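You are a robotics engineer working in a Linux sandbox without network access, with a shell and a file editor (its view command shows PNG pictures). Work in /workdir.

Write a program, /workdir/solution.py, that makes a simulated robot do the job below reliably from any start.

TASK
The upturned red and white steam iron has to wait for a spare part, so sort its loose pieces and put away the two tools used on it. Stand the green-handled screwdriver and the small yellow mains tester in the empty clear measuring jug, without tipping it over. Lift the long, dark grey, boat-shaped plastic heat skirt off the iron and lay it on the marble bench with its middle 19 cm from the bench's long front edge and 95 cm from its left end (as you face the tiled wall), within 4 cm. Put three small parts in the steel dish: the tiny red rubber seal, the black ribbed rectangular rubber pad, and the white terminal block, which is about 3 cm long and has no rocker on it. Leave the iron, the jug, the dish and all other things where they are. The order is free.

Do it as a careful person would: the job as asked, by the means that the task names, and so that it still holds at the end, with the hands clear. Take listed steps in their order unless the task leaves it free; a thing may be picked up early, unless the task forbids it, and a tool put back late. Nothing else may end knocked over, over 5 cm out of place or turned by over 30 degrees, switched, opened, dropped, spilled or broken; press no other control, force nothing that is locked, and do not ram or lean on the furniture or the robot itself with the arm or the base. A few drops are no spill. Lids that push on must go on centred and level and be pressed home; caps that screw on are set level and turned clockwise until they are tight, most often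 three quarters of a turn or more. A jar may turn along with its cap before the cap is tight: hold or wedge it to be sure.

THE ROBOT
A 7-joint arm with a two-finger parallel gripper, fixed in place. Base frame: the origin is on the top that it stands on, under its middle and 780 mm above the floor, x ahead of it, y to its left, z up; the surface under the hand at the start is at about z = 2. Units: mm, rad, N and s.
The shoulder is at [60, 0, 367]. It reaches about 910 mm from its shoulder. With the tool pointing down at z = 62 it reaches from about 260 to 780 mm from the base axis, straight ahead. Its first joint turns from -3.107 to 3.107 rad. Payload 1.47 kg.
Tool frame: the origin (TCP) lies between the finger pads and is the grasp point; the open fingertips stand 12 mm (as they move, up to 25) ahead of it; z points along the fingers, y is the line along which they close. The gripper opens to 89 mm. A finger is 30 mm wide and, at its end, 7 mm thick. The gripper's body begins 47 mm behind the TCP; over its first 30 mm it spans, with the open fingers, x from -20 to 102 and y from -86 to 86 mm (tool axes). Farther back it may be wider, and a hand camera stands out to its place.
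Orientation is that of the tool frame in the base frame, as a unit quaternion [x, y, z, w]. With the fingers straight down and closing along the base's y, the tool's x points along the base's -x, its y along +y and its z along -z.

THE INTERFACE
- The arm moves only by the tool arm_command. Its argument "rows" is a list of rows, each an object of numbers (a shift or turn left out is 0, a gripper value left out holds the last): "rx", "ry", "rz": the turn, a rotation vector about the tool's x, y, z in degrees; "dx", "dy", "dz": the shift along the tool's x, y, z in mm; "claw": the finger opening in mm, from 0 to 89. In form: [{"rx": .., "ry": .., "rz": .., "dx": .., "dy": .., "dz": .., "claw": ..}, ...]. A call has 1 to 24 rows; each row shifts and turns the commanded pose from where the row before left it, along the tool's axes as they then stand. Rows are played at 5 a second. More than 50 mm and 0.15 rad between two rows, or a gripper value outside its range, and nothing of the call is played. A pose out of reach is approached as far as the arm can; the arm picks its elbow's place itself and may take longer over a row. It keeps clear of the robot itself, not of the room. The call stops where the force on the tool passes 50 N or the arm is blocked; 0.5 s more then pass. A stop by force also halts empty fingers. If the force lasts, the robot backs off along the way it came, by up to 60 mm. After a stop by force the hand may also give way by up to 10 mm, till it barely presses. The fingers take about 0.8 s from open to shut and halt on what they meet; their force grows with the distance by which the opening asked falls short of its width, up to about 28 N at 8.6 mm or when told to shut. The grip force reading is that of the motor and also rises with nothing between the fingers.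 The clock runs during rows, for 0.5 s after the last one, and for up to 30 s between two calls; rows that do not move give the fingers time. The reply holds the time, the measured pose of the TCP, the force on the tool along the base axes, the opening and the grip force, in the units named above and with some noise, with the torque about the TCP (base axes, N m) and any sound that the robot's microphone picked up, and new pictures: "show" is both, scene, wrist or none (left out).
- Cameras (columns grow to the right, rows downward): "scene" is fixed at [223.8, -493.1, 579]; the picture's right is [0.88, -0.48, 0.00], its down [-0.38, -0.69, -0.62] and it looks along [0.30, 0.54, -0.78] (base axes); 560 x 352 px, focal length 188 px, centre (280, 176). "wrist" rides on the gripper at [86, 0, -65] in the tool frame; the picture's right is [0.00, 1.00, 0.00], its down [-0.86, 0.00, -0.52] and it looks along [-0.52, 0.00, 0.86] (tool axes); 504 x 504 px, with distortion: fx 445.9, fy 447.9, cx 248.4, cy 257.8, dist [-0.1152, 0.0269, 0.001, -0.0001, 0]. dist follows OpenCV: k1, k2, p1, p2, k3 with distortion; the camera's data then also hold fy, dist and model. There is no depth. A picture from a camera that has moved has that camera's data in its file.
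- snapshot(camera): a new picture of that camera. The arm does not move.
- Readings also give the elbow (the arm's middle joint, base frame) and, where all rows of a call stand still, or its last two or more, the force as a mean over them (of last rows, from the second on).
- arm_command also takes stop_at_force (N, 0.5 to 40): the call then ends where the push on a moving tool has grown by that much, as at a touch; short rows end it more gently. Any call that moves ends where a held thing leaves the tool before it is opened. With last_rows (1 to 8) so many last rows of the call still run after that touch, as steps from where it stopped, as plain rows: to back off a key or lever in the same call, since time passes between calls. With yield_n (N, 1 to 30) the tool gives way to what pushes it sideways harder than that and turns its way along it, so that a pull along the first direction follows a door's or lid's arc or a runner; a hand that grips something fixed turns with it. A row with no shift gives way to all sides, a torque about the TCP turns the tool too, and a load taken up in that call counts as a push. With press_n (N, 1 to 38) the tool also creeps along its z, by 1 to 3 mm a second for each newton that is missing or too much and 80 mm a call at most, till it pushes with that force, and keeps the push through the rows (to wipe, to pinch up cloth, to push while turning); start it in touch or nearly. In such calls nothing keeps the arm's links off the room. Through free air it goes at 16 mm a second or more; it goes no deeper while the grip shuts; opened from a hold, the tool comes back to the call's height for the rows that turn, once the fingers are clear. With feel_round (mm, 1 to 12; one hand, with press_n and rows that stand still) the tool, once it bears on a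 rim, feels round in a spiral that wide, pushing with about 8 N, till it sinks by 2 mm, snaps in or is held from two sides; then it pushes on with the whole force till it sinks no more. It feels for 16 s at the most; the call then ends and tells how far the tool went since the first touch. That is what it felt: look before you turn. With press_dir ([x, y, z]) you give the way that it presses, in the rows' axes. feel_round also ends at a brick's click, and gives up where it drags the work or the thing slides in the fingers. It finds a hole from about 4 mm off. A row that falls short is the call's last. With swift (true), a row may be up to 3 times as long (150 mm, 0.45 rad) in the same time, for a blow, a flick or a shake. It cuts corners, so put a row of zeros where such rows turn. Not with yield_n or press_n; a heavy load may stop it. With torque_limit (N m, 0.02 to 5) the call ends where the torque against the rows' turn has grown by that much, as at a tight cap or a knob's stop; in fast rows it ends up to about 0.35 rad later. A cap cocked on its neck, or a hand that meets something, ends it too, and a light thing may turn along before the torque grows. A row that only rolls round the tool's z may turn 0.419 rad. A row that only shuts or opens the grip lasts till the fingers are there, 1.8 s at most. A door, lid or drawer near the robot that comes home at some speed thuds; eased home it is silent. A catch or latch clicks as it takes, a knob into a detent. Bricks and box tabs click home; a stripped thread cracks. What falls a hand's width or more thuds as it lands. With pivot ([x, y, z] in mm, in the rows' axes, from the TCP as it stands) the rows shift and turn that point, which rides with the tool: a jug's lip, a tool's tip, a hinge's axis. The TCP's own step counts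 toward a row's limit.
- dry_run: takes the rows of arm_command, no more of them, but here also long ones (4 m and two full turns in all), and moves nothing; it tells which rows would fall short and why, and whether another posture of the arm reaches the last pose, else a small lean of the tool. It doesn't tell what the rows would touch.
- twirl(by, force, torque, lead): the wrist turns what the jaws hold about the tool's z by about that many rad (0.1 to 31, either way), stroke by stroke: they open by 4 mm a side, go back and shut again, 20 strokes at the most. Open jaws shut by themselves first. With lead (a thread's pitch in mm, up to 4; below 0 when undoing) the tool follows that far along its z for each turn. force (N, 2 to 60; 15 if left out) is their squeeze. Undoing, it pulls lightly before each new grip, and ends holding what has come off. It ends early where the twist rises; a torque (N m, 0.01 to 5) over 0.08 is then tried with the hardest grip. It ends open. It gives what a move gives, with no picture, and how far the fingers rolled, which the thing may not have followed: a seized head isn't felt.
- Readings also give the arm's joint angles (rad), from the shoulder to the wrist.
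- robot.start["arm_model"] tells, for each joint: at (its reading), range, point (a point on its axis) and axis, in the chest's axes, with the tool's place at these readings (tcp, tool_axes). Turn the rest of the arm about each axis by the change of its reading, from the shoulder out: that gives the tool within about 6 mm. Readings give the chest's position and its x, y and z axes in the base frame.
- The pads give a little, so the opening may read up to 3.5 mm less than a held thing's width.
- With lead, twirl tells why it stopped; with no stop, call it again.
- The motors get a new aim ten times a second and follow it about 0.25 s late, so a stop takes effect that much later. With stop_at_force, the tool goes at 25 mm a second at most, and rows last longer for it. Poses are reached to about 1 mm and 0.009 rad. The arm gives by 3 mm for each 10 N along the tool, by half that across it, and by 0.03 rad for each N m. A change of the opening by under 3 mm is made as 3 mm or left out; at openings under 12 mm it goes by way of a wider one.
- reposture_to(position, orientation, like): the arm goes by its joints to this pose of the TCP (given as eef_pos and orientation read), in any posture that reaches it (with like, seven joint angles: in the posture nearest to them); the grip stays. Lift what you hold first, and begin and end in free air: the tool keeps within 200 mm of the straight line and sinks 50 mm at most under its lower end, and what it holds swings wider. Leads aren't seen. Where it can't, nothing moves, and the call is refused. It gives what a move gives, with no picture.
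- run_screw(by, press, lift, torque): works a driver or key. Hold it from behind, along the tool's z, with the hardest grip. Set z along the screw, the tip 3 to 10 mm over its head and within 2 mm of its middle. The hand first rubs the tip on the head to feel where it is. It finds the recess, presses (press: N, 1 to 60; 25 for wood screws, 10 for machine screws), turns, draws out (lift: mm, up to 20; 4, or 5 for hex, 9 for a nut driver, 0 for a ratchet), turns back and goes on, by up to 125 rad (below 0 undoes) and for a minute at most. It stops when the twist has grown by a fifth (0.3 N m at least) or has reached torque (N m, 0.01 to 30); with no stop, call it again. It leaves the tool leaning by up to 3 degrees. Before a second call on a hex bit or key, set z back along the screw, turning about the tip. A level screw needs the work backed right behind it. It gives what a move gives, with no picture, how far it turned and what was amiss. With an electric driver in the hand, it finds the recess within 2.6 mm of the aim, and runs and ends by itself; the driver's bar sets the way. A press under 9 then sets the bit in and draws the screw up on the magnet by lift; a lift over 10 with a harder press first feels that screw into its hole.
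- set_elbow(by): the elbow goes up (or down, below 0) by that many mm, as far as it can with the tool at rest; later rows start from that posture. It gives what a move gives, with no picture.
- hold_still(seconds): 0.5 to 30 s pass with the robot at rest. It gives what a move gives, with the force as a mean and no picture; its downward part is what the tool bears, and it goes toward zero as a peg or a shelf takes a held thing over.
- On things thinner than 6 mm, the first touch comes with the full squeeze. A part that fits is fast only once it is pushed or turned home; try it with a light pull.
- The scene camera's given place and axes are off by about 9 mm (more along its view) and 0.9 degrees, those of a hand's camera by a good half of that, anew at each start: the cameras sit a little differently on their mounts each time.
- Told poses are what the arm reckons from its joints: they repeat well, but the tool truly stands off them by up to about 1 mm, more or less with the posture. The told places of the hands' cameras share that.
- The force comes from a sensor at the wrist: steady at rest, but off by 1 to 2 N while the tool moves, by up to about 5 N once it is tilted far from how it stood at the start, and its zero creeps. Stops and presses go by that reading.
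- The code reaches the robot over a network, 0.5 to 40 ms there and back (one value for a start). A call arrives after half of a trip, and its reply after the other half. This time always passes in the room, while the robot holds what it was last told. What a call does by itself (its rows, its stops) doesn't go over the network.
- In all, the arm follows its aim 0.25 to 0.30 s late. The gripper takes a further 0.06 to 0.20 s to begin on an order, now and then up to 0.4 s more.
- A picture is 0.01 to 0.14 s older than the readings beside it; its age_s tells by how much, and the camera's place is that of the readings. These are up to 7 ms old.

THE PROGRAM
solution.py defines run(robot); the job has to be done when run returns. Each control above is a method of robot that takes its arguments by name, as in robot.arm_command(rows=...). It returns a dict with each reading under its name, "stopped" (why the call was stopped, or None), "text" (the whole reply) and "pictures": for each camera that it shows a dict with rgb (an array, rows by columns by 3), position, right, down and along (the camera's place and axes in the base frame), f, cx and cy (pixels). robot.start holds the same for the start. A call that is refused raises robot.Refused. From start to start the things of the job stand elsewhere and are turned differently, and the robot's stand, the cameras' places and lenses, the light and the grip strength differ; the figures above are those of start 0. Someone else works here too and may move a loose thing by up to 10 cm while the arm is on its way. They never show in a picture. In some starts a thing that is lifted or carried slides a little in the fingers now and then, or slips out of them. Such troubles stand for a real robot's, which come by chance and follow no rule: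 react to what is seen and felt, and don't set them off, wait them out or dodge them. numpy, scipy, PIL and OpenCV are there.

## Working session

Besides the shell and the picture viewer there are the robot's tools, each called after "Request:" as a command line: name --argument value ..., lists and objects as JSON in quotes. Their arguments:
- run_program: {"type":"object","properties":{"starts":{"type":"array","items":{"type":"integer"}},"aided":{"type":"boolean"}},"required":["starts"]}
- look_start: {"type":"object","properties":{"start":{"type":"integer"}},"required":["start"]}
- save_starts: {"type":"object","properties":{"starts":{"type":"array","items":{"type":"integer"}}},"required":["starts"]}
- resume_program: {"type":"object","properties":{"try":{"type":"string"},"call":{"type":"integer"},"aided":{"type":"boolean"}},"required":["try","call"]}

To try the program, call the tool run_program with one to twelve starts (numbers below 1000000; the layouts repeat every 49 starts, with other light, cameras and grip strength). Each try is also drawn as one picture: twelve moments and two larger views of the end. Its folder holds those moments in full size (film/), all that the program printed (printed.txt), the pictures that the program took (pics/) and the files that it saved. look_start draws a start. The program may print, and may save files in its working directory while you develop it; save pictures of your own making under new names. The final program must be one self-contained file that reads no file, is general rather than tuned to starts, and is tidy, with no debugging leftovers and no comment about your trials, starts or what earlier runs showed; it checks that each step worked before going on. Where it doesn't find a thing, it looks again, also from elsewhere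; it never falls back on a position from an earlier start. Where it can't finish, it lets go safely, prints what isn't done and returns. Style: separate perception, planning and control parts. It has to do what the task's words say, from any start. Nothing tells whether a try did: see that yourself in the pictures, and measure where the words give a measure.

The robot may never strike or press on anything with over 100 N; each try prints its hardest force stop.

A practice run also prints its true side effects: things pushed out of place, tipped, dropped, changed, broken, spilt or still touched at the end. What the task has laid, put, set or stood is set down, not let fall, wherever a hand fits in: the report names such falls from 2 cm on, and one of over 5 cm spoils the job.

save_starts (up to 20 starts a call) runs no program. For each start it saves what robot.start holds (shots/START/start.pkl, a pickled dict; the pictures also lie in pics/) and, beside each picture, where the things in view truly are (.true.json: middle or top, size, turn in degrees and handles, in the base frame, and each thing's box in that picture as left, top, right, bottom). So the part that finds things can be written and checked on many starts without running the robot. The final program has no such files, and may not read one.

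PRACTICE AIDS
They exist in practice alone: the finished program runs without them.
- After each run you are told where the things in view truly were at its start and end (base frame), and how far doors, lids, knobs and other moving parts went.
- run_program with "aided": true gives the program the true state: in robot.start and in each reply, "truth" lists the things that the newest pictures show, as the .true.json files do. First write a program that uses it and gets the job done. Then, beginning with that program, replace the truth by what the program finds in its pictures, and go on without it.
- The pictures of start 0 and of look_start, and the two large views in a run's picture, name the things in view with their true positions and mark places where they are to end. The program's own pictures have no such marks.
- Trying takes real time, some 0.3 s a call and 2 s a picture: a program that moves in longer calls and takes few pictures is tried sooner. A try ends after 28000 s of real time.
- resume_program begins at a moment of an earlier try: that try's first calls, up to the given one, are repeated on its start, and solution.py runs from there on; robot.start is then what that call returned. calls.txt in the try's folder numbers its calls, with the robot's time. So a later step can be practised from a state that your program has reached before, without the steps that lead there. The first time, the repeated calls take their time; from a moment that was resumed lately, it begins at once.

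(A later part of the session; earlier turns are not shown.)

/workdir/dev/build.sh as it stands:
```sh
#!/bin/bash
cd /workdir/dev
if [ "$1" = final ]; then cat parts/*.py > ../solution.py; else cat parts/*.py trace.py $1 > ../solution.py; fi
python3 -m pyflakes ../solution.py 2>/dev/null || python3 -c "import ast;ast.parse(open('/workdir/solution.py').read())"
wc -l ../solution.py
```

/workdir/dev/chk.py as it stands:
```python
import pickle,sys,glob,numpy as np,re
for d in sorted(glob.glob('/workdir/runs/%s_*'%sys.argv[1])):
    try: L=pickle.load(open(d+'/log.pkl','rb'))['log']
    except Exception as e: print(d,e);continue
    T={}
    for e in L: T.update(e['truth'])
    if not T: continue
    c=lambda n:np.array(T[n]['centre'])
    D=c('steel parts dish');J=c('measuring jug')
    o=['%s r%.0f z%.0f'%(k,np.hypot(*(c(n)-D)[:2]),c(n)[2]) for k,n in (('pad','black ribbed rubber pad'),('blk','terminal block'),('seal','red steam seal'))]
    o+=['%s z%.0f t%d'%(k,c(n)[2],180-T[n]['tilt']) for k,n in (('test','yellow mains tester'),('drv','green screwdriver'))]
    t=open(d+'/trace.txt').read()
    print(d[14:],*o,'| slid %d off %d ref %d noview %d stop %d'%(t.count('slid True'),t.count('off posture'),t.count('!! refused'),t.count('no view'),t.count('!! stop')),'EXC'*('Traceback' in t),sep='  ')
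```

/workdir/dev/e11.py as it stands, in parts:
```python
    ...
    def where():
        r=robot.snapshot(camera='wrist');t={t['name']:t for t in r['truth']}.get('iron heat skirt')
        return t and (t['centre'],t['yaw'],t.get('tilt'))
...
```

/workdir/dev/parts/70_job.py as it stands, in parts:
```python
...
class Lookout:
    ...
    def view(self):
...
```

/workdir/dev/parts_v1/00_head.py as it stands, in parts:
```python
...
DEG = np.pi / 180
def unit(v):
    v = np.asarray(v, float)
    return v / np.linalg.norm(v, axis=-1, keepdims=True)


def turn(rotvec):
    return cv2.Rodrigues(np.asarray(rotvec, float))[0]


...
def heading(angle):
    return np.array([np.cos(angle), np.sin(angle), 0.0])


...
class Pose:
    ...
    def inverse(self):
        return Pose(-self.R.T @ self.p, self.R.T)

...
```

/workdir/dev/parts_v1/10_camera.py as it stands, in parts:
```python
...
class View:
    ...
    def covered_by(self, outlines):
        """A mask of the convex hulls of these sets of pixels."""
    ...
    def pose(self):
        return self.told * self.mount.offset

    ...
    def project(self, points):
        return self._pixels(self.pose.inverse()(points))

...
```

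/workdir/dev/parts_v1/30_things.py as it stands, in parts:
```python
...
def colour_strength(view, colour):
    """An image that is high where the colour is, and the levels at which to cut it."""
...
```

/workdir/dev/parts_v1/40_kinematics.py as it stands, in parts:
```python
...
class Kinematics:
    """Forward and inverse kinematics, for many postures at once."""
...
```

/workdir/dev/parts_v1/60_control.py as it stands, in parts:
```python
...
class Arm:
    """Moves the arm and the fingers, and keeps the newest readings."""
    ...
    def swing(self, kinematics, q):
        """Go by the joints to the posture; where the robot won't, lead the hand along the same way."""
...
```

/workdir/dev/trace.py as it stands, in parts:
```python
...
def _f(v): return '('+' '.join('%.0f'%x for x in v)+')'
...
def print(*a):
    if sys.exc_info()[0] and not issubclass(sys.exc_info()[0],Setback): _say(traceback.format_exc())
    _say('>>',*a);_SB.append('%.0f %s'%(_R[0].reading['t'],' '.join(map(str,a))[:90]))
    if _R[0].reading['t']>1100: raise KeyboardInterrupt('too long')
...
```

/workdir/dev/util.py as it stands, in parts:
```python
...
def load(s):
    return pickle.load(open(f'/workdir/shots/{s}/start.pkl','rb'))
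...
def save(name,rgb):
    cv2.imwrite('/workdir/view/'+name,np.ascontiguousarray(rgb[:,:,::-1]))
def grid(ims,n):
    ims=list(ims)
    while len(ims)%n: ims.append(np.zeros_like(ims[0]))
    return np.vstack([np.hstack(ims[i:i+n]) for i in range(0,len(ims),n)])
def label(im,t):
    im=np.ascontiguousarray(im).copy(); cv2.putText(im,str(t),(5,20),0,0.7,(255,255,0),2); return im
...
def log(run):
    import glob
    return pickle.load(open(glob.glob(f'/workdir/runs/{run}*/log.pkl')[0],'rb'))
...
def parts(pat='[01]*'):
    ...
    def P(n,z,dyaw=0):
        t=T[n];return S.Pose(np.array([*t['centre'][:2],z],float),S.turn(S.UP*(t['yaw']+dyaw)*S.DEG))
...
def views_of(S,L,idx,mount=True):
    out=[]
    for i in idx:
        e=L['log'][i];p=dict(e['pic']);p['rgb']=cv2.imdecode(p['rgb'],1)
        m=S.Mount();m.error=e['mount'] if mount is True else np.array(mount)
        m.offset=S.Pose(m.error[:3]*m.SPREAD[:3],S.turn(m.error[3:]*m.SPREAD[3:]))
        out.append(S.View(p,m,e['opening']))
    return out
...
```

```bash
cd /workdir; python3 dev/chk.py 042; awk '$1>=215 && $1<=345' runs/042_start1020/trace.txt | cut -c1-220; echo; awk '$1>=270 && $1<=480' runs/042_start1012/trace.txt | cut -c1-220
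```

```text
042_start1011  pad r24 z22  blk r38 z22  seal r30 z20  test z70 t15  drv z105 t31  | slid 0 off 1 ref 0 noview 0 stop 0  
042_start1012  pad r21 z22  blk r24 z22  seal r36 z20  test z70 t15  drv z46 t93  | slid 2 off 4 ref 0 noview 0 stop 1  
042_start1013  pad r24 z22  blk r29 z22  seal r30 z20  test z70 t13  drv z106 t31  | slid 0 off 0 ref 1 noview 0 stop 1  
042_start1014  pad r24 z22  blk r30 z22  seal r30 z20  test z70 t15  drv z105 t31  | slid 0 off 0 ref 0 noview 0 stop 0  
042_start1015  pad r10 z22  blk r34 z22  seal r39 z20  test z57 t40  drv z105 t31  | slid 0 off 0 ref 0 noview 0 stop 0  
042_start1016  pad r22 z22  blk r32 z22  seal r38 z20  test z71 t13  drv z105 t31  | slid 0 off 4 ref 0 noview 0 stop 0  
042_start1017  pad r24 z22  blk r39 z22  seal r28 z20  test z70 t15  drv z105 t32  | slid 1 off 0 ref 0 noview 0 stop 0  
042_start1018  pad r24 z22  blk r27 z22  seal r39 z20  test z70 t16  drv z105 t31  | slid 0 off 1 ref 1 noview 0 stop 0  
042_start1019  pad r24 z22  blk r31 z22  seal r30 z20  test z70 t15  drv z105 t31  | slid 0 off 0 ref 0 noview 0 stop 0  
042_start1020  pad r20 z22  blk r21 z22  seal r39 z20  test z70 t14  drv z107 t149  | slid 0 off 1 ref 0 noview 0 stop 0  
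042_start1021  pad r23 z22  blk r30 z22  seal r29 z20  test z70 t16  drv z105 t31  | slid 0 off 0 ref 0 noview 0 stop 0  
042_start1022  pad r21 z22  blk r42 z22  seal r31 z20  test z70 t16  drv z105 t31  | slid 0 off 0 ref 0 noview 0 stop 0  
  232   follow #32: (362 91 16) -45° m0.34 ERR (-1 1) 
  236   down p(307 147 30) z(35 -35 -87) x(-61 61 -50) c3.6 q(46 5 7 159 -59 36 -27) short -0.5 
  239   holds w 29.1 [12s]
  243 sight measuring jug #33 x1: (581 -322 2) -16° m0.62 ERR (2 9) 
  259   down p(566 -355 198) z(0 -70 -72) x(-0 -72 70) c1.9 q(-27 16 4 102 -53 55 96) short -5.6 
  270 sight measuring jug #36 x2: (578 -329 2) -44° m0.42 ERR (-1 2) 
  270   in jug #36 green: False {'centre': [538.0, -402.0, 107.0], 'tilt': 31} 
  278   in jug #39 green: False {'centre': [538.0, -402.0, 107.0], 'tilt': 31} 
  278   in jug #39 green: False {'centre': [538.0, -402.0, 107.0], 'tilt': 31} 
  278   in jug #39 green: False {'centre': [538.0, -402.0, 107.0], 'tilt': 31} 
  278 >> the green screwdriver is not seen in its place
  280 sight green #40 x1: None 
  285 sight measuring jug #42 x2: (578 -329 2) -45° m0.43 ERR (-1 2) 
  285   in jug #42 green: False {'centre': [538.0, -402.0, 107.0], 'tilt': 31} 
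  294   in jug #45 green: False {'centre': [538.0, -402.0, 107.0], 'tilt': 31} 
  294   in jug #45 green: False {'centre': [538.0, -402.0, 107.0], 'tilt': 31} 
  294   in jug #45 green: False {'centre': [538.0, -402.0, 107.0], 'tilt': 31} 
  299 sight green #47 x2: None 
  303 leads green screwdriver:  
  336 leads heat skirt: (646 175 150) 100° m0.41 ERR (-2 -0) 
  336 leads green screwdriver:  
  336 survey done, mat (28 257) edge (-84 -84 0) -45.0 mount [ 1.5  0.  -0.5 -0.5 -0.2  0. ] 
  336 >> the green screwdriver was not found
  340 sight green #61 x1: None 
  345 sight measuring jug #63 x2: (577 -329 2) -45° m0.42 ERR (-2 2) 
  345   in jug #63 green: False {'centre': [538.0, -402.0, 107.0], 'tilt': 31} 

  272   down p(567 -342 128) z(-0 -59 -80) x(-0 80 -59) c1.7 q(-30 20 6 104 -48 50 -85) short 0.3 
  285 sight measuring jug #36 x2: (578 -331 2) -42° m0.38 ERR (-1 -0) 
  285   in jug #36 yellow: tilt 14 {'centre': [568.0, -353.0, 70.0], 'tilt': 165} 
  293 sight green #37 x1: (361 90 16) -45° m0.41 ERR (-2 1) 
  293   grasps 8 (0, 4.0, 0.3) [12s]
  311   follow #38: (362 89 16) -46° m0.34 ERR (-1 -0) 
  316   down p(307 144 30) z(35 -36 -87) x(-61 62 -50) c3.9 q(46 4 7 160 -59 36 -27) short 0.2 
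  318   holds w 29.2 [12s]
  320   !! stop the held thing left the tool; the commanded pose is now the measured one (448 44 151) f [-0.4, 2.3, 0.6]
  321 >> the green screwdriver slipped from the fingers
  329 sight green #39 x1: (459 -2 16) -109° m0.50 ERR (6 8) 
  329   grasps 0 (0, 4.0, 0.3) 
  329   grasps 0 (0, 0.5, 0.7) 
  329   grasps 0 (0, 0.5, 0.7) 
  329   grasps 0 (5, 0.5, 0.7) 
  329   grasps 0 (12, 0.5, 1.5) 
  329   grasps 0 (30, 0.5, inf) 
  329 >> there is no clear way to take the green screwdriver
  334 sight green #40 x1: (456 -4 16) -109° m0.50 ERR (3 6) 
  334   grasps 0 (0, 4.0, 0.3) 
  334   grasps 0 (0, 0.5, 0.7) 
  334   grasps 0 (0, 0.5, 0.7) 
  334   grasps 0 (5, 0.5, 0.7) 
  334   grasps 0 (12, 0.5, 1.5) 
  334   grasps 0 (30, 0.5, inf) 
  334 >> there is no clear way to take the green screwdriver
  338 sight green #41 x1: (456 -4 16) -109° m0.51 ERR (3 6) 
  338   grasps 0 (0, 4.0, 0.3) 
  338   grasps 0 (0, 0.5, 0.7) 
  338   grasps 0 (0, 0.5, 0.7) 
  338   grasps 0 (5, 0.5, 0.7) 
  338   grasps 0 (12, 0.5, 1.5) 
  338   grasps 0 (30, 0.5, inf) 
  338 >> there is no clear way to take the green screwdriver
  348   !! off posture (-102 -2 -28 116 -55 111 128) want (-131 -1 0 116 -55 110 128) 
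  353 corner (-508 339 0) goal (297 -199 0) 
  364 sight heat skirt #45 x2: (647 172 147) 102° m0.16 ERR (-1 -3) 
  364   skirt error 530 
  364   grasps 3 (0, 4.0, 0.3) 
  370   follow #46: (645 172 147) 102° m0.16 ERR (-3 -3) 
  375   down p(705 172 173) z(-4 1 -100) x(31 -95 -2) c2.0 q(15 48 -0 58 1 76 86) short 1.5 
  377   holds w 4.4 
  388   down p(347 -175 30) z(-0 0 -100) x(71 -71 -0) c1.4 q(-31 9 -0 156 0 15 13) short 5.6 
  401 sight heat skirt #48 x2: (292 -204 -1) 129° m0.06 ERR (-0 -2) 
  401   skirt error 8 
  404 sight steel dish #49 x1: (379 -60 2) 0° m-0.07 ERR (-2 -2) 
  404   in dish #49 red: (-20 -31 26) m0.40 
  404   in dish #49 white: (-23 2 14) m0.52 
  404   in dish #49 black: (21 1 14) m0.96 
  412 sight measuring jug #51 x2: (578 -331 2) -42° m0.38 ERR (-1 -0) 
  412   in jug #51 yellow: tilt 14 {'centre': [568.0, -353.0, 70.0], 'tilt': 165} 
  416 sight green #52 x1: (456 -4 16) -109° m0.51 ERR (3 6) 
  416   grasps 0 (0, 4.0, 0.3) 
  416   grasps 0 (0, 0.5, 0.7) 
  416   grasps 0 (0, 0.5, 0.7) 
  416   grasps 0 (5, 0.5, 0.7) 
  416   grasps 0 (12, 0.5, 1.5) 
  416   grasps 8 (30, 0.5, inf) [13s]
  435   follow #53: (456 -4 16) -109° m0.51 ERR (3 6) 
  438   down p(481 67 30) z(-11 -32 -94) x(-31 -89 34) c4.6 q(14 26 4 123 -24 47 147) short 40.0 
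  439 >> the fingers met something over the green screwdriver
  443 sight green #54 x1: (455 -4 16) -110° m0.52 ERR (2 6) 
  443   grasps 0 (0, 4.0, 0.3) 
  443   grasps 0 (0, 0.5, 0.7) 
  443   grasps 0 (0, 0.5, 0.7) 
  443   grasps 0 (5, 0.5, 0.7) 
  443   grasps 0 (12, 0.5, 1.5) 
  443   grasps 8 (30, 0.5, inf) 
  452   follow #55: (455 -4 16) -110° m0.52 ERR (2 6) 
  456   down p(472 44 28) z(-6 -16 -98) x(-34 -93 17) c9.5 q(6 19 5 134 -18 34 136) short 38.1 
  457 >> the fingers met something over the green screwdriver
  460 sight green #56 x1: (456 -4 16) -109° m0.51 ERR (3 6) 
  460   grasps 0 (0, 4.0, 0.3) 
  460   grasps 0 (0, 0.5, 0.7) 
  460   grasps 0 (0, 0.5, 0.7) 
  460   grasps 0 (5, 0.5, 0.7) 
  460   grasps 0 (12, 0.5, 1.5) 
  460   grasps 8 (30, 0.5, inf) [10s]
```

```bash
cd /workdir; cat > dev/showlog.py <<'EOF'
import sys,glob,pickle,cv2,numpy as np
sys.path.insert(0,'/workdir/dev')
from util import *
ims=[]
sc=float(sys.argv[1])
for a in sys.argv[2:]:
    run,idx=a.split(':');L=log(run)['log']
    for i in map(int,idx.split(',')):
        ims.append(label(cv2.resize(cv2.imdecode(L[i]['pic']['rgb'],1),None,fx=sc,fy=sc,interpolation=cv2.INTER_AREA),run[-4:]+' %d'%i))
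save('log.png',grid(ims,min(len(ims),int(1620/(504*sc)))))
EOF
python3 dev/showlog.py 0.8 042_start1020:32,33,34,35,36 042_start1012:38,39,53; ls runs/042_start1012/film
```

```text
00_0s.png
01_39s.png
02_61s.png
03_94s.png
04_122s.png
05_174s.png
06_220s.png
07_307s.png
08_382s.png
09_536s.png
10_630s.png
11_719s.png
```

View /workdir/view/log.png

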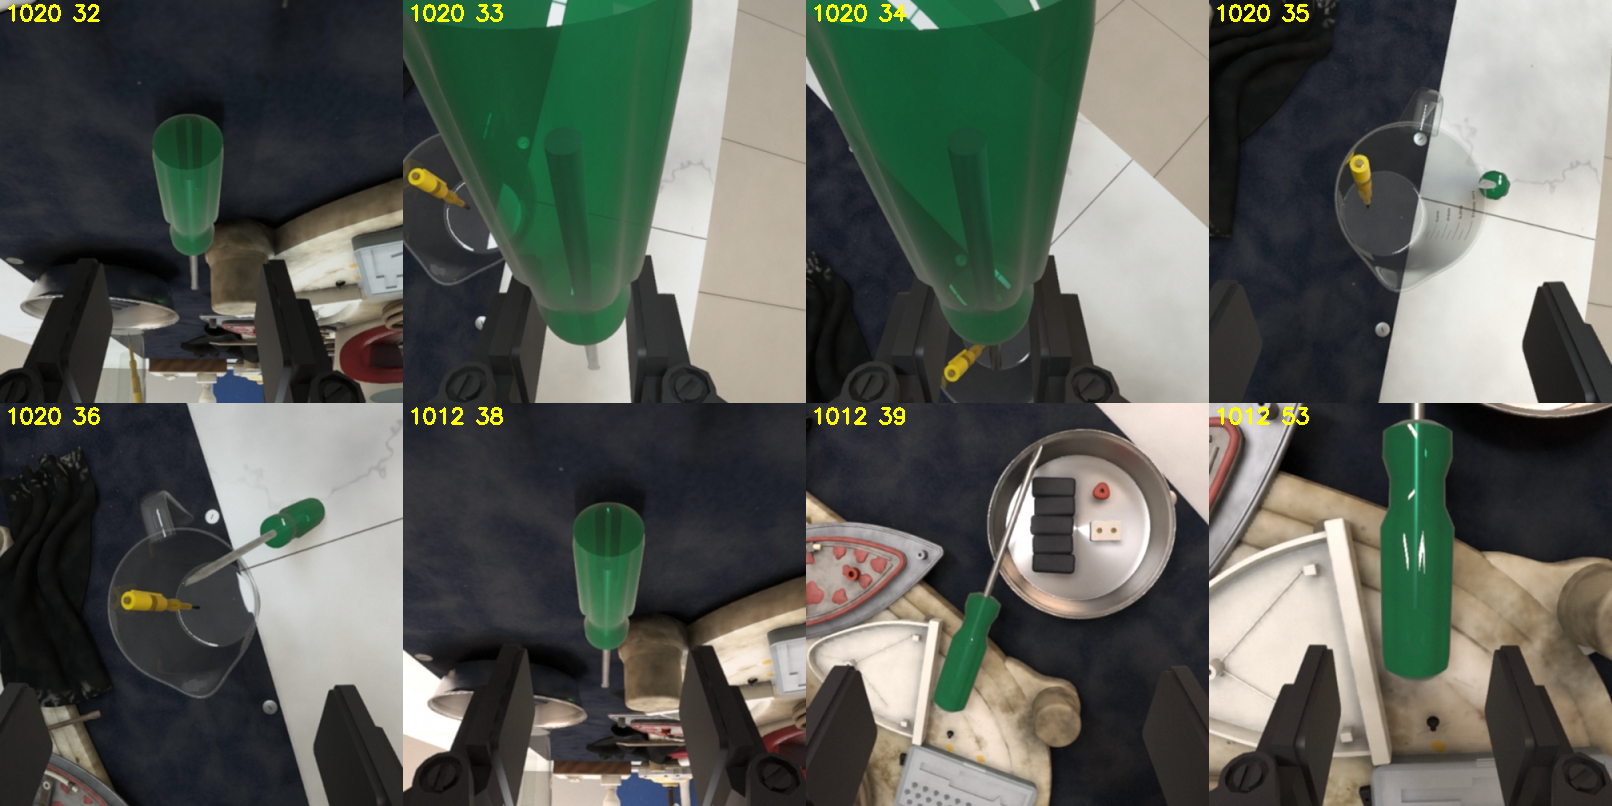

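```bash
cd /workdir; cat > dev/t60.py <<'EOF'
import sys,glob,pickle,numpy as np
sys.path.insert(0,'/workdir/dev')
from util import *
N={'green screwdriver':231,'yellow mains tester':131}
first=True
rows=[]
for d in sorted(glob.glob('/workdir/runs/0[2-4]*_start*')):
    try: L=pickle.load(open(d+'/log.pkl','rb'))['log']
    except Exception: continue
    last={}
    for i,e in enumerate(L):
        h=e.get('held')
        if h in N and h in e['truth']:
            t=e['truth'][h]
            if first: print(t);first=False
            p,R=e['hand'];c=R.T@(np.array(t['centre'])-p)
            rows.append((d[14:],i,h[:5],c,e['opening']))
import collections
for k in ('green','yello'):
    r=[x for x in rows if x[2]==k]
    print(k,len(r))
    dist=np.array([np.linalg.norm(x[3]-[0,0,15]) for x in r])
    print(np.histogram(dist,bins=np.arange(0,130,5))[0])
    for x,dd in zip(r,dist):
        if abs(x[3][1])>4 or not ((58<dd<80) if k=='green' else (35<dd<56)): print(x[0],x[1],x[3].round(),round(dd),x[4])
EOF
python3 dev/t60.py; grep -n "" runs/042_start1020/calls.txt | awk '$2>=235 && $2<=262' | cut -d: -f2
```

```text
{'name': 'yellow mains tester', 'centre': [538.0, -342.0, 279.0], 'size': [13.0, 13.0, 132.0], 'yaw': -4.0, 'tilt': 103, 'foot_top_z': [257.0, 301.0]}
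green 164
[  0   0   2   0   0   0   0   0   0   0   0   0   0  13 130  19   0   0
   0   0   0   0   0   0   0]
042_start1020 33 [-9.  0. 21.] 11 29.1
042_start1020 34 [-9.  0. 21.] 11 29.1
yello 155
[  0   0   0   0   0   0   0   0  29 126   0   0   0   0   0   0   0   0
   0   0   0   0   0   0   0]
165 235.0 s arm_command
166 236.3 s arm_command
167 237.5 s arm_command
168 238.8 s arm_command
169 241.4 s reposture_to
170 243.2 s reposture_to
171 243.2 s snapshot
172 246.5 s reposture_to
173 248.0 s reposture_to
174 248.8 s reposture_to
175 248.8 s snapshot
176 249.6 s arm_command
177 254.9 s arm_command
178 257.1 s arm_command
179 259.0 s arm_command
180 259.9 s arm_command
181 261.0 s hold_still
```

```bash
cd /workdir; cat > dev/e16.py <<'EOF'


def run(robot):
    s=robot.start
    builtins.print(s['eef_pos'],s['orientation'],s['joint angles'],s['grip_width'],s['force'],s['moment'],s['text'][:300])
    r=robot.snapshot(camera='scene')
    r2=robot.snapshot(camera='wrist')
    hand=Arm(robot).pose
    for t in r['truth']+r2['truth']:
        if 'green' in t['name']: builtins.print(t,hand.inverse()(t['centre']).round())
EOF
dev/build.sh e16.py
```

```text
2408 ../solution.py
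```

Request:
resume_program --try "042_start1020" --call 169 --aided true

```text
start 1020: the program ran to its end; ended at 241 s after 2 calls; force stops 0; side effects: green screwdriver is still touched; picture: runs/043_start1020/film.png
truly, at the start (base frame, mm): green screwdriver middle [363.0, 90.0, 17.0], turned 45.0 degrees; measuring jug middle [579.0, -331.0, 75.0], turned -45.0 degrees; yellow mains tester middle [463.0, -209.0, 9.0], turned -45.0 degrees; iron heat skirt middle [648.0, 175.0, 161.0], turned 102.0 degrees; bench front strip top [323.0, -313.0, 0.0], turned -45.0 degrees; red steam seal middle [528.0, -196.0, 6.0], turned 106.0 degrees; steel parts dish middle [382.0, -56.0, 23.0], turned -45.0 degrees; black ribbed rubber pad middle [478.0, -502.0, 6.0], turned -163.0 degrees; terminal block middle [559.0, -92.0, 8.0], turned -132.0 degrees
truly, at the end (base frame, mm): green screwdriver middle [480.0, -17.0, 157.0], turned -37.0 degrees; measuring jug middle [579.0, -331.0, 75.0], turned -45.0 degrees; yellow mains tester middle [597.0, -302.0, 70.0], turned -60.0 degrees; iron heat skirt middle [648.0, 175.0, 161.0], turned 102.0 degrees; bench front strip top [323.0, -313.0, 0.0], turned -45.0 degrees; red steam seal middle [359.0, -25.0, 20.0], turned -21.0 degrees; steel parts dish middle [382.0, -56.0, 23.0], turned -45.0 degrees; black ribbed rubber pad middle [402.0, -55.0, 22.0], turned -90.0 degrees; terminal block middle [366.0, -70.0, 22.0], turned -180.0 degrees; iron heel cover middle [555.0, 70.0, 34.0], turned -67.0 degrees; iron soleplate middle [599.0, -15.0, 35.0], turned -168.0 degrees; bit case lid middle [480.0, 197.0, 39.0], turned to -0.0 degrees (shut 0.0, open 165.0); screwdriver bit case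 middle [472.0, 201.0, 30.0], turned -18.0 degrees; steam iron housing middle [684.0, 166.0, 87.0], turned 111.0 degrees; braided iron cord middle [665.0, 179.0, 45.0]; long red screwdriver middle [723.0, -39.0, 36.0], turned -42.0 degrees
truly, parts that move: large fibre router back antenna turns from 18 (shut) to 95 (open) degrees: 17.7 at the start, 17.7 to 17.7 on the way, 17.7 at the end; round modem antenna turns from 85 (shut) to 95 (open) degrees: 85.1 at the start, 85.1 to 85.1 on the way, 85.1 at the end; bit case lid turns from 0 (shut) to 165 (open) degrees: -0 at the start, -0 to -0 on the way, -0 at the end; large fibre router front antenna turns from 4 (shut) to 95 (open) degrees: 4.4 at the start, 4.4 to 4.4 on the way, 4.4 at the end
[479.5, -5.4, 176.0] [0.885, 0.424, 0.06, 0.183] [0.307, 0.021, -0.279, 2.583, -0.815, 0.386, -0.124] 29.1 [0.0, -0.1, -0.5] [0.01, 0.06, 0.01] t: 241.4
eef_pos: [479.5, -5.4, 176.0]
orientation: [0.885, 0.424, 0.06, 0.183]
force: [0.0, -0.1, -0.5]
moment: [0.01, 0.06, 0.01]
grip_width: 29.1
grip_force: 27.8
joint angles: [0.307, 0.021, -0.279, 2.583, -0.815, 0.386, -0.124]
elbow: [118.0, 3.0, 659.1]
chest position: [0.1, -0.0, 367.1]
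chest
{'name': 'green screwdriver', 'centre': [480.0, -17.0, 157.0], 'size': [29.0, 29.0, 231.0], 'yaw': -37.0, 'tilt': 112, 'foot_top_z': [96.0, 219.0]} [-8. -0. 21.]
{'name': 'green screwdriver', 'centre': [480.0, -17.0, 157.0], 'size': [29.0, 29.0, 231.0], 'yaw': -37.0, 'tilt': 112, 'foot_top_z': [96.0, 219.0]} [-8. -0. 21.]
```

```bash
cd /workdir; cat > dev/e16.py <<'EOF'


def run(robot):
    arm=Arm(robot);K=Kinematics(robot.start)
    def show():
        r=robot.snapshot(camera='scene');r2=robot.snapshot(camera='wrist')
        hand=arm.pose
        for t in (r['truth']+r2['truth']):
            if 'green' in t['name']:
                builtins.print('%.1f'%arm.reading['t'],_f(hand.p),_f(arm.q/DEG),'in hand',_f(hand.inverse()(t['centre'])),'z',t['foot_top_z'],'tilt',t['tilt'],'yaw',t['yaw'],arm.reading['force']);break
    _R[0]=arm
    show()
    goal=np.array([0.307, 0.021, -0.279, 2.583, -0.815, 0.386, -0.124])
    for q in np.linspace(arm.q,goal,9)[1:]:
        arm.swing(K,q);show()
EOF
dev/build.sh e16.py; grep -h -A3 "down p(30" runs/04[12]_start*/trace.txt | cut -c1-150 | head -40
```

```text
2413 ../solution.py
  262   down p(307 149 30) z(35 -36 -87) x(-61 62 -50) c3.6 q(46 5 7 159 -59 36 -28) short 0.4 
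  264   holds w 29.1 [12s]
  270 sight measuring jug #35 x1: (581 -330 2) -44° m0.41 ERR (2 1) 
  285   down p(570 -357 197) z(-0 -70 -72) x(1 -72 70) c2.0 q(-27 17 4 100 -53 56 95) short 12.2 
--
  232   down p(308 145 30) z(35 -35 -87) x(-61 61 -50) c3.6 q(46 5 7 159 -59 36 -28) short 32.4 
  233 >> the fingers met something over the green screwdriver
  241 sight green #33 x1: (310 100 16) -45° m0.33 ERR (-0 1) 
  241   grasps 8 (0, 4.0, 0.3) [13s]
--
  316   down p(307 144 30) z(35 -36 -87) x(-61 62 -50) c3.9 q(46 4 7 160 -59 36 -27) short 0.2 
  318   holds w 29.2 [12s]
  320   !! stop the held thing left the tool; the commanded pose is now the measured one (448 44 151) f [-0.4, 2.3, 0.6]
  321 >> the green screwdriver slipped from the fingers
--
  104   down p(308 201 44) z(-7 -12 -99) x(49 86 -14) c1.7 q(38 9 2 153 -7 25 -14) short -1.0 
  114 sight steel dish #18 x1: (311 228 2) 0° m0.01 ERR (1 -2) 
  114   in dish #18 white: (-5 -31 14) m0.39 
  117 sight red #19 x1: (416 316 2) -60° m0.52 ERR (1 -2) 
--
   83   down p(304 18 44) z(-1 14 -99) x(-0 -99 -14) c2.2 q(9 18 -24 147 -140 -23 -142) short 4.4 
   95 sight steel dish #16 x1: (282 20 2) 0° m-0.04 ERR (2 -1) 
   95   in dish #16 black: (23 -4 14) m0.23 
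   97 sight white #17 x1: (438 -41 2) -136° m0.16 ERR (2 -1) 
--
  267   down p(309 144 30) z(35 -35 -87) x(-61 61 -50) c3.8 q(46 5 7 159 -59 36 -28) short 0.9 
  270   holds w 29.1 [14s]
  273 sight measuring jug #33 x1: (579 -331 2) -44° m0.41 ERR (0 0) 
  290   down p(600 -303 196) z(60 35 -72) x(62 36 70) c2.0 q(-38 18 -4 99 52 60 -98) short 5.3 
--
  236   down p(307 147 30) z(35 -35 -87) x(-61 61 -50) c3.6 q(46 5 7 159 -59 36 -27) short -0.5 
  239   holds w 29.1 [12s]
  243 sight measuring jug #33 x1: (581 -322 2) -16° m0.62 ERR (2 9) 
  259   down p(566 -355 198) z(0 -70 -72) x(-0 -72 70) c1.9 q(-27 16 4 102 -53 55 96) short -5.6 
```

Request:
resume_program --try "042_start1020" --call 168 --aided true

```text
start 1020: the program ran to its end; ended at 246 s after 26 calls; force stops 0; side effects: green screwdriver is still touched; picture: runs/044_start1020/film.png
truly, at the start (base frame, mm): green screwdriver middle [363.0, 90.0, 17.0], turned 45.0 degrees; measuring jug middle [579.0, -331.0, 75.0], turned -45.0 degrees; yellow mains tester middle [463.0, -209.0, 9.0], turned -45.0 degrees; iron heat skirt middle [648.0, 175.0, 161.0], turned 102.0 degrees; bench front strip top [323.0, -313.0, 0.0], turned -45.0 degrees; red steam seal middle [528.0, -196.0, 6.0], turned 106.0 degrees; steel parts dish middle [382.0, -56.0, 23.0], turned -45.0 degrees; black ribbed rubber pad middle [478.0, -502.0, 6.0], turned -163.0 degrees; terminal block middle [559.0, -92.0, 8.0], turned -132.0 degrees
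truly, at the end (base frame, mm): green screwdriver middle [481.0, -18.0, 157.0], turned -37.0 degrees; measuring jug middle [579.0, -331.0, 75.0], turned -45.0 degrees; yellow mains tester middle [597.0, -302.0, 70.0], turned -60.0 degrees; iron heat skirt middle [648.0, 175.0, 161.0], turned 102.0 degrees; bench front strip top [323.0, -313.0, 0.0], turned -45.0 degrees; red steam seal middle [359.0, -25.0, 20.0], turned -21.0 degrees; steel parts dish middle [382.0, -56.0, 23.0], turned -45.0 degrees; black ribbed rubber pad middle [402.0, -55.0, 22.0], turned -90.0 degrees; terminal block middle [366.0, -70.0, 22.0], turned -180.0 degrees; iron heel cover middle [555.0, 70.0, 34.0], turned -67.0 degrees; iron soleplate middle [599.0, -15.0, 35.0], turned -168.0 degrees; bit case lid middle [480.0, 197.0, 39.0], turned to -0.0 degrees (shut 0.0, open 165.0); screwdriver bit case middle [472.0, 201.0, 30.0], turned -18.0 degrees; steam iron housing middle [684.0, 166.0, 87.0], turned 111.0 degrees; braided iron cord middle [665.0, 179.0, 45.0]; long red screwdriver middle [723.0, -39.0, 36.0], turned -42.0 degrees
truly, parts that move: large fibre router back antenna turns from 18 (shut) to 95 (open) degrees: 17.7 at the start, 17.7 to 17.7 on the way, 17.7 at the end; round modem antenna turns from 85 (shut) to 95 (open) degrees: 85.1 at the start, 85.1 to 85.1 on the way, 85.1 at the end; bit case lid turns from 0 (shut) to 165 (open) degrees: -0 at the start, -0 to -0 on the way, -0 at the end; large fibre router front antenna turns from 4 (shut) to 95 (open) degrees: 4.4 at the start, 4.4 to 4.4 on the way, 4.4 at the end
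238.8 (306 144 84) (41 8 2 159 -71 32 -24) in hand (-8 0 22) z [54.0, 84.0] tilt 90 yaw 46.0 [0.1, -0.4, -0.6]
239.7 (329 136 92) (38 8 0 158 -68 31 -22) in hand (-8 1 21) z [59.0, 95.0] tilt 91 yaw 36.0 [0.1, -0.2, -0.7]
240.6 (352 126 100) (35 7 -2 156 -65 30 -20) in hand (-9 1 21) z [61.0, 108.0] tilt 94 yaw 27.0 [0.3, 0.2, -0.7]
241.4 (376 111 111) (32 6 -5 155 -62 28 -19) in hand (-8 0 21) z [65.0, 124.0] tilt 96 yaw 17.0 [0.3, -0.2, -0.4]
242.3 (399 94 122) (29 5 -7 153 -58 27 -16) in hand (-8 0 21) z [74.0, 136.0] tilt 97 yaw 6.0 [0.3, -0.1, -0.7]
243.1 (421 74 134) (26 4 -9 152 -55 26 -14) in hand (-8 1 20) z [78.0, 155.0] tilt 100 yaw -5.0 [0.2, -0.1, -0.4]
244.7 (441 52 146) (24 3 -12 151 -53 25 -12) in hand (-8 0 21) z [83.0, 174.0] tilt 104 yaw -15.0 [0.2, -0.3, -0.7]
245.6 (462 25 160) (21 2 -14 149 -50 23 -9) in hand (-8 -0 21) z [89.0, 196.0] tilt 108 yaw -26.0 [0.0, -0.1, -0.7]
246.4 (480 -6 176) (18 1 -16 148 -47 22 -7) in hand (-8 1 21) z [96.0, 218.0] tilt 112 yaw -37.0 [0.1, 0.0, -0.6]
```

```bash
cd /workdir; cat > dev/t61.py <<'EOF'
import sys,glob,pickle,numpy as np,time
sys.path.insert(0,'/workdir/dev')
from util import *
S=parts('*')
def true_tool(t,tool):
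    az=(t['yaw']-90)*S.DEG; dip=(t['tilt']-90)*S.DEG
    x=np.cos(dip)*S.heading(az)-np.sin(dip)*S.UP
    y=S.unit(np.cross(S.UP,x)); R=np.column_stack([x,y,np.cross(x,y)])
    return S.Pose(np.array(t['centre'])-x*tool.length/2,R)
def body(tool):
    xs,rs=np.transpose(tool.handle)
    return np.array([(x,r*np.cos(a),r*np.sin(a)) for x in np.union1d(xs,np.arange(0,xs[-1],8)) for r in [np.interp(x,xs,rs)] for a in np.arange(0,360,30)*S.DEG])
def slide(view,tool,pose):
    strength,levels=S.colour_strength(view,tool.colour)
    vote=np.where(strength>levels[0],1,-1)*view.clear
    slides=np.arange(-78,79,3.0);B=body(tool)
    fits=[vote[view.covered_by([view.project(pose(B+(s,0,0)))])].sum() for s in slides]
    return slides[np.argmax(fits)],max(fits)
if __name__=='__main__':
  rng=np.random.default_rng(0);res={}
  for d in sorted(glob.glob('/workdir/runs/0[3-4]*_start*')):
    try: L=pickle.load(open(d+'/log.pkl','rb'))
    except Exception: continue
    for i,e in enumerate(L['log']):
        h=e.get('held')
        tool={t.name:t for t in S.TOOLS}.get(h)
        if tool and h in e['truth']:
            v=views_of(S,L,[i])[0];P=true_tool(e['truth'][h],tool)
            hand=S.Pose(*e['hand']);side='tipcam' if (hand.R.T@P.R[:,0])[0]>0 else 'endcam'
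            t0=time.time();s,f=slide(v,tool,P)
            g=P([tool.grip_at,0,0]);Rr=S.turn(hand.R[:,1]*rng.choice([-3,3])*S.DEG)
            Q=S.Pose(g+Rr@(P.p-g)+P.R[:,2]*rng.choice([-2,2])+P.R[:,1]*rng.choice([-1,1]),Rr@P.R)
            s2,_=slide(v,tool,Q)
            res.setdefault((h,side),[]).append((s,s2,f,d[14:],i))
  print(time.time()-t0)
  for k,r in res.items():
    a=np.array([x[:3] for x in r]);print(k,len(r),'true',np.percentile(a[:,0],[0,5,50,95,100]),'pert',np.percentile(a[:,1],[0,5,50,95,100]),'fit',np.percentile(a[:,2],[0,5,50]))
    print([x for x in r if abs(x[0])>7][:8])
EOF
export OMP_NUM_THREADS=1; python3 dev/t61.py
```

```text
0.026427030563354492
('yellow mains tester', 'tipcam') 108 true [-3. -3.  0.  3.  6.] pert [-24.  -3.   0.   3.   6.] fit [3867.   4528.85 6452.5 ]
[]
('green screwdriver', 'endcam') 106 true [-3. -3.  6. 36. 45.] pert [-12.    -8.25   9.    33.    45.  ] fit [1433.  3116.  8716.5]
[(np.float64(9.0), np.float64(12.0), np.int64(5223), '031_start215', 33), (np.float64(12.0), np.float64(15.0), np.int64(6857), '031_start221', 33), (np.float64(39.0), np.float64(42.0), np.int64(4001), '031_start221', 34), (np.float64(12.0), np.float64(15.0), np.int64(4703), '031_start223', 142), (np.float64(12.0), np.float64(12.0), np.int64(3935), '031_start224', 35), (np.float64(33.0), np.float64(36.0), np.int64(3320), '031_start230', 36), (np.float64(9.0), np.float64(9.0), np.int64(6526), '031_start235', 31), (np.float64(9.0), np.float64(12.0), np.int64(8250), '032_start321', 35)]
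('green screwdriver', 'tipcam') 12 true [-3.   -3.   -3.   -1.65  0.  ] pert [-6.   -4.35 -3.   -1.65  0.  ] fit [26555.   26727.15 29455.5 ]
[]
```

```bash
cd /workdir; cat > dev/t62.py <<'EOF'
from t61 import *
ims=[]
for run,i in (('031_start221',33),('031_start221',34),('031_start230',36),('031_start224',35),('031_start235',31),('042_start1020',33)):
    L=log(run);e=L['log'][i];v=views_of(S,L,[i])[0];tool=S.SCREWDRIVER;P=true_tool(e['truth'][tool.name],tool)
    st,lv=S.colour_strength(v,tool.colour);im=v.rgb.copy()
    for m,c in ((st>lv[0],(255,0,0)),(st>0.04,(255,0,255)),(v.covered_by([v.project(P(body(tool)))]),(255,255,0)),(v.clear,(0,200,255))):
        cv2.drawContours(im,cv2.findContours(m.astype(np.uint8),cv2.RETR_LIST,1)[0],-1,c,1)
    ims.append(im)
save('m.png',grid(ims,3))
EOF
cd dev; python3 t62.py
```

```text
(no output)
```

View /workdir/view/m.png

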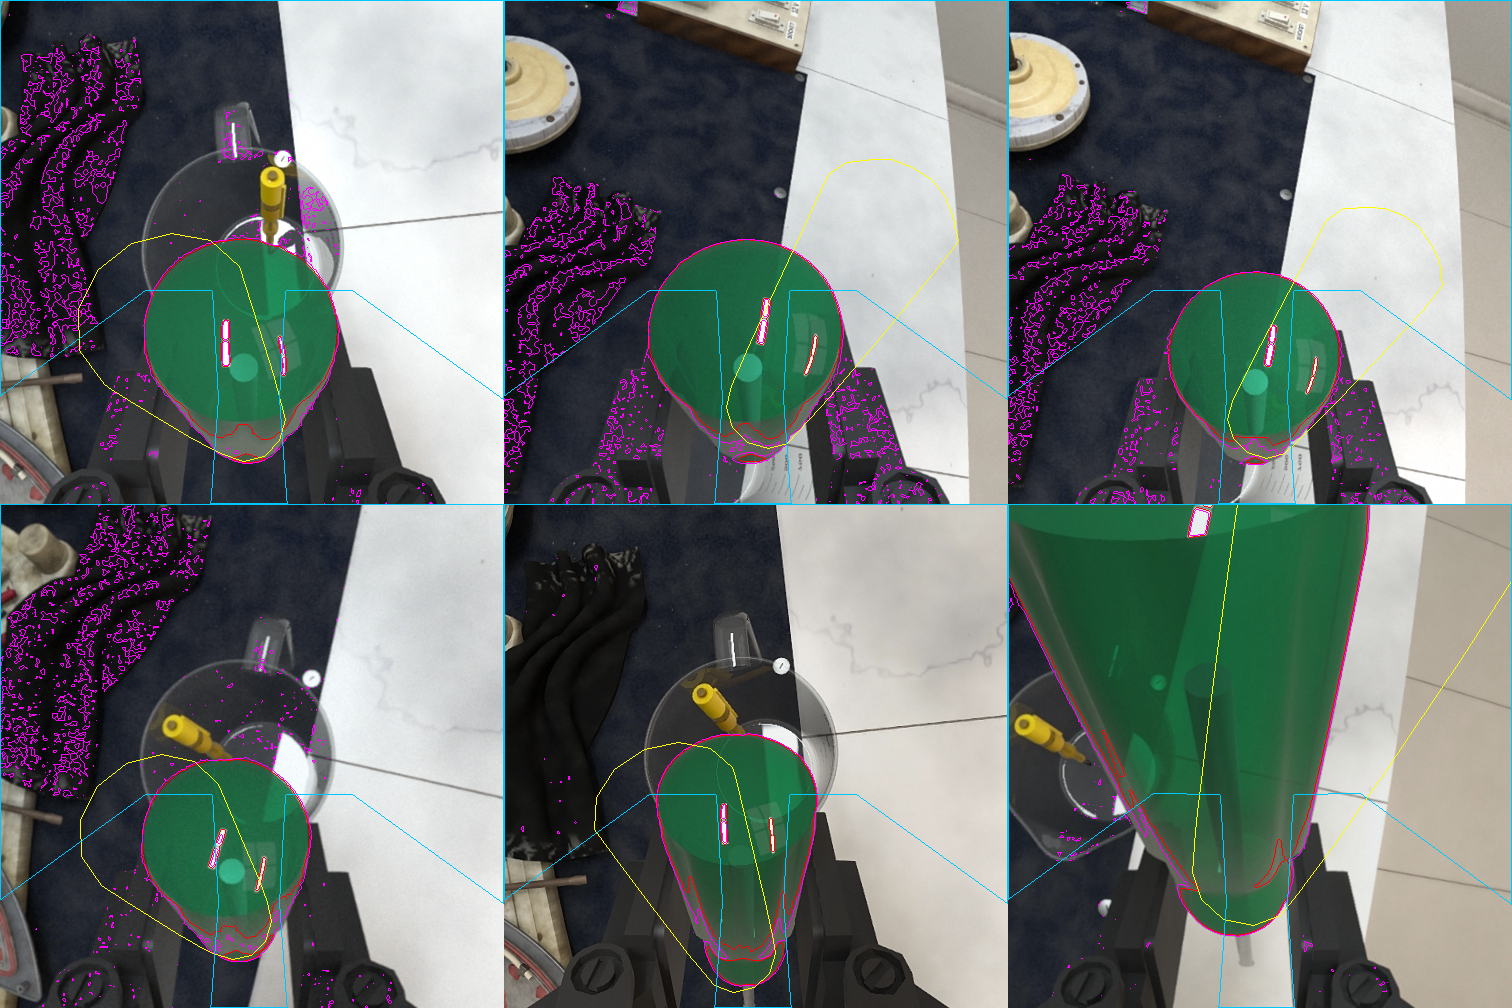

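```bash
cd /workdir/dev; python3 - <<'EOF'
s=open('t61.py').read()
a=s.index('def true_tool');b=s.index('def body')
s=s[:a]+'''def true_tool(t,tool,hand):
    c=hand.inverse()(t['centre']);want=np.cos(t['tilt']*S.DEG)
    a0=np.arctan2(c[0],c[2]-14)
    A=a0+np.linspace(-.2,.2,201);D=np.column_stack([np.sin(A),0*A,np.cos(A)])
    x=hand.R@D[np.argmin(((D@hand.R.T)[:,2]-want)**2/0.01**2+(A-a0)**2/0.03**2)]
    y=hand.R[:,1]; R=np.column_stack([x,y,np.cross(x,y)])
    return S.Pose(np.array(t['centre'])-x*tool.length/2,R)
'''+s[b:]
s=s.replace("true_tool(e['truth'][h],tool)","true_tool(e['truth'][h],tool,S.Pose(*e['hand']))").replace('*view.clear','')
open('t61.py','w').write(s)
EOF
python3 t61.py | sed 's/np.float64//g;s/np.int64//g'
```

```text
0.02517390251159668
('yellow mains tester', 'tipcam') 108 true [0. 0. 3. 6. 6.] pert [0. 0. 3. 6. 6.] fit [ 7684.    9803.55 12570.5 ]
[]
('green screwdriver', 'endcam') 106 true [-15. -12.  -6.   0.  24.] pert [-30. -15.  -6.   3.  75.] fit [ 2055.  11348.5 19776.5]
[((-9.0), (-12.0), (18382), '031_start216', 34), ((-9.0), (-9.0), (17319), '031_start230', 36), ((-9.0), (-9.0), (16329), '032_start334', 33), ((-9.0), (-9.0), (16532), '032_start334', 34), ((-9.0), (-6.0), (18221), '032_start338', 31), ((-12.0), (-12.0), (15942), '032_start338', 32), ((-9.0), (-9.0), (22794), '032_start341', 31), ((-12.0), (-6.0), (16238), '032_start341', 32)]
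('green screwdriver', 'tipcam') 12 true [-3.   -3.   -3.   -1.65  0.  ] pert [-6. -6. -3.  0.  0.] fit [33212.  33677.3 36150.5]
[]
```

```bash
cd /workdir/dev; sed -n '/^class Bench/,$p' parts/20_bench.py; sed -n '/^class Obstacles/,$p' parts/40_kinematics.py; cat harness.py; cat e14.py
```

```text
class Bench:
    """The bench's front edge and left corner, the dark mat, and what stands out from the mat."""

    LEVELS = (14.0, 20.0, 26.0, 32.0, 38.0)
    BARE_DEPTH, UNCHARTED_HEIGHT = 560.0, 300.0     # beside the mat, the hand keeps high from this depth on

    def __init__(self, edge, bare, views):
        self.edge, self.corner = edge, None
        self.mat_corner = np.array([find_mat_start(edge, bare, views), bare])
        self.chart = Chart(edge, self.mat_corner + (28, 16), (1100, 960), 4.0)
        self.seen = np.zeros((len(self.LEVELS),) + self.chart.shape, np.float32)
        self.open = np.zeros_like(self.seen)
        left = self.mat_corner[0] - 40
        self.limits = edge(box_points([box((-300, 1000), (WORK_DEPTH, WORK_DEPTH), (0, 800)),
                                       box((left - 350, left), (self.BARE_DEPTH + 40, WORK_DEPTH),
                                           (0, self.UNCHARTED_HEIGHT))], 30))
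        for view in views:
            self.add(view)

    def add(self, view):
        """Count where the view sees through to the mat; older views count for a little less."""
        dark = mat_coloured(view)
        for level, seen, free in zip(self.LEVELS, self.seen, self.open):
            pixels = view.project(self.chart.at(level))
            shown = view.contains(pixels)
            seen[shown] = 0.97 * seen[shown] + 1
            free[shown] = 0.97 * free[shown] + read_at(dark, pixels)[shown]

    def _into_mat(self, point):
        return float((self.edge.inverse()(point)[:2] - self.mat_corner).min())

    def ground(self, point):
        """The height of the mat or the marble under the point."""
        return MAT_TOP * (self._into_mat(point) > 0)

    def on_marble(self, point):
        return -15 < self.edge.inverse()(point)[1] < self.BARE_DEPTH and self._into_mat(point) < 16

    def clutter(self, shrink=0.0):
        """Points round whatever hides the mat from every side: low at its outline, higher farther in."""
        solid = ndimage.binary_fill_holes(((self.seen > 0) & (self.open < 0.18 * self.seen)).any(0))
        labels, _ = ndimage.label(solid, np.ones((3, 3)))
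        solid &= np.bincount(labels.ravel())[labels] * self.chart.step ** 2 > 4000
        depth = ndimage.distance_transform_edt(solid) * self.chart.step - shrink
        solid &= depth > 0
        top = self.chart.ground + np.clip(18 + 0.6 * depth, 48, 125)[..., None] * UP
        outline = solid & (depth < 1.5 * self.chart.step)
        return np.vstack([top[::2, ::2][solid[::2, ::2]]] + [self.chart.at(z)[outline] for z in (12, 24, 36, 48)])


class Obstacles:
    """Points that the hand, its load and the arm have to keep clear of."""

    STAND = np.vstack([BASE_PLATE[BASE_PLATE[:, 2] > 30], COLUMN])

    def __init__(self, clouds):
        self.points = np.vstack([np.empty((0, 3))] + list(clouds))
        self.tree = spatial.cKDTree(self.points)

    def near(self, centre, radius):
        return self.points[self.tree.query_ball_point(centre, radius)]

    def gap(self, boxes, within=60.0):
        """The boxes' clearance, told up to the given distance."""
        return min([within] + [gap_to_points([b], self.near(b[0].p, np.linalg.norm(b[1]) + within)) for b in boxes])

    def hand_gap(self, pose, opening, load=(), within=30.0):
        """Clearance of the hand and its load; for the palm also that from the bench and the stand."""
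        palm = placed(pose, palm_boxes(opening))
        front = placed(pose, finger_boxes(opening) + list(load))
        gap = min(self.gap(palm + front, within), lowest(palm) - 8)
        if np.hypot(pose.p[0], pose.p[1]) < 520:
            gap = min(gap, gap_to_points(palm + front, self.STAND) - 14)
        return gap

    def arm_gap(self, kinematics, q):
        """Clearance of the wrist and forearm from the things and the stand, and of the elbow from the mast."""
        p, R, joints, _ = (a[0] for a in kinematics.forward(q))
        elbow, wrist, flange, back = joints[3], joints[4], joints[6], p - 255 * R[:, 2]
        points = self.near(wrist, 300)
        forearm = wrist + 0.6 * (elbow - wrist)
        links = ((flange, back, 42), (back, wrist, 48), (wrist, forearm, 55))
        gaps = [gap_to_segment(a, b, points) - r for a, b, r in links]
        gaps += [gap_to_segment(a, b, self.STAND) - r - 25 for a, b, r in links[:2]]
        gaps += [min(a[2], b[2]) - r - 10 for a, b, r in links]
        gaps += [flat_distance(joint, MAST) - 145 for joint in (joints[2], elbow, wrist)]
        return min(gaps)


from util import *
import types,time
np.set_printoptions(suppress=True,precision=0,linewidth=170)
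STAND={'A':0,'B':1,'C':2,'D':16}
def stand_of(T):
    return {700:'A',323:'B',650:'C',450:'D'}[int(round(T['bench front strip']['top'][0]))]
LOGS={'A':'017_start35','B':'013_start1','C':'017_start2','D':'017_start16'}
_B={}
def world(S,n):
    """Job object with the true places of layout n and the clutter of its stand."""
    T=truth(n);k=stand_of(T);W={}
    for m in range(n%49,60,49): T={**truth(m),**T}
    T={**{a:b for a,b in truth(STAND[k]).items() if a in('green screwdriver','yellow mains tester','measuring jug','iron heat skirt')},**T}
    W=true_world(S,T)
    j=S.Job(types.SimpleNamespace(start=load(n)));sc=j.scene
    if k not in _B:
        L=pickle.load(open('/workdir/runs/'+LOGS[k]+'/log.pkl','rb'))
        c=W['bench'];nrm=c.R[:,1];edge=S.Pose(nrm*(c.p@nrm),c.R)
        _B[k]=S.Bench(edge,260,survey_views(S,L));_B[k].corner=c
    sc.bench=_B[k]
    for key,th in dict(seal=S.SEAL,block=S.BLOCK,pad=S.PAD,dish=S.DISH,skirt=S.SKIRT,jug=S.JUG,tester=S.TESTER,driver=S.SCREWDRIVER).items():
        if key in W: sc.note(th,S.Sighting(W[key],0.3,getattr(th,'size',None)))
    return j,k
def way(S,w): return 'p%s z%s x%s c%.1f q%s'%(w.pose.p,w.pose.R[:,2]*100,w.pose.R[:,0]*100,w.cost,None if w.q is None else w.q/S.DEG)
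Job.THINGS=TOOLS
_tg=tool_grasps
def tool_grasps(tool,pose,for_jug=True):
    if tool is TESTER: return _tg(tool,pose,for_jug)
    return [w for w in _tg(tool,pose,for_jug) if abs(w.pose.R[2,1])>0.3]
_pg=Handler._plan_grasp;_did=set()
def _pg2(self,thing):
    if thing not in _did:
        _did.add(thing);_say('laid aside',self._lay_aside(thing));self.lookout.locate(thing)
    return _pg(self,thing)
Handler._plan_grasp=_pg2
```

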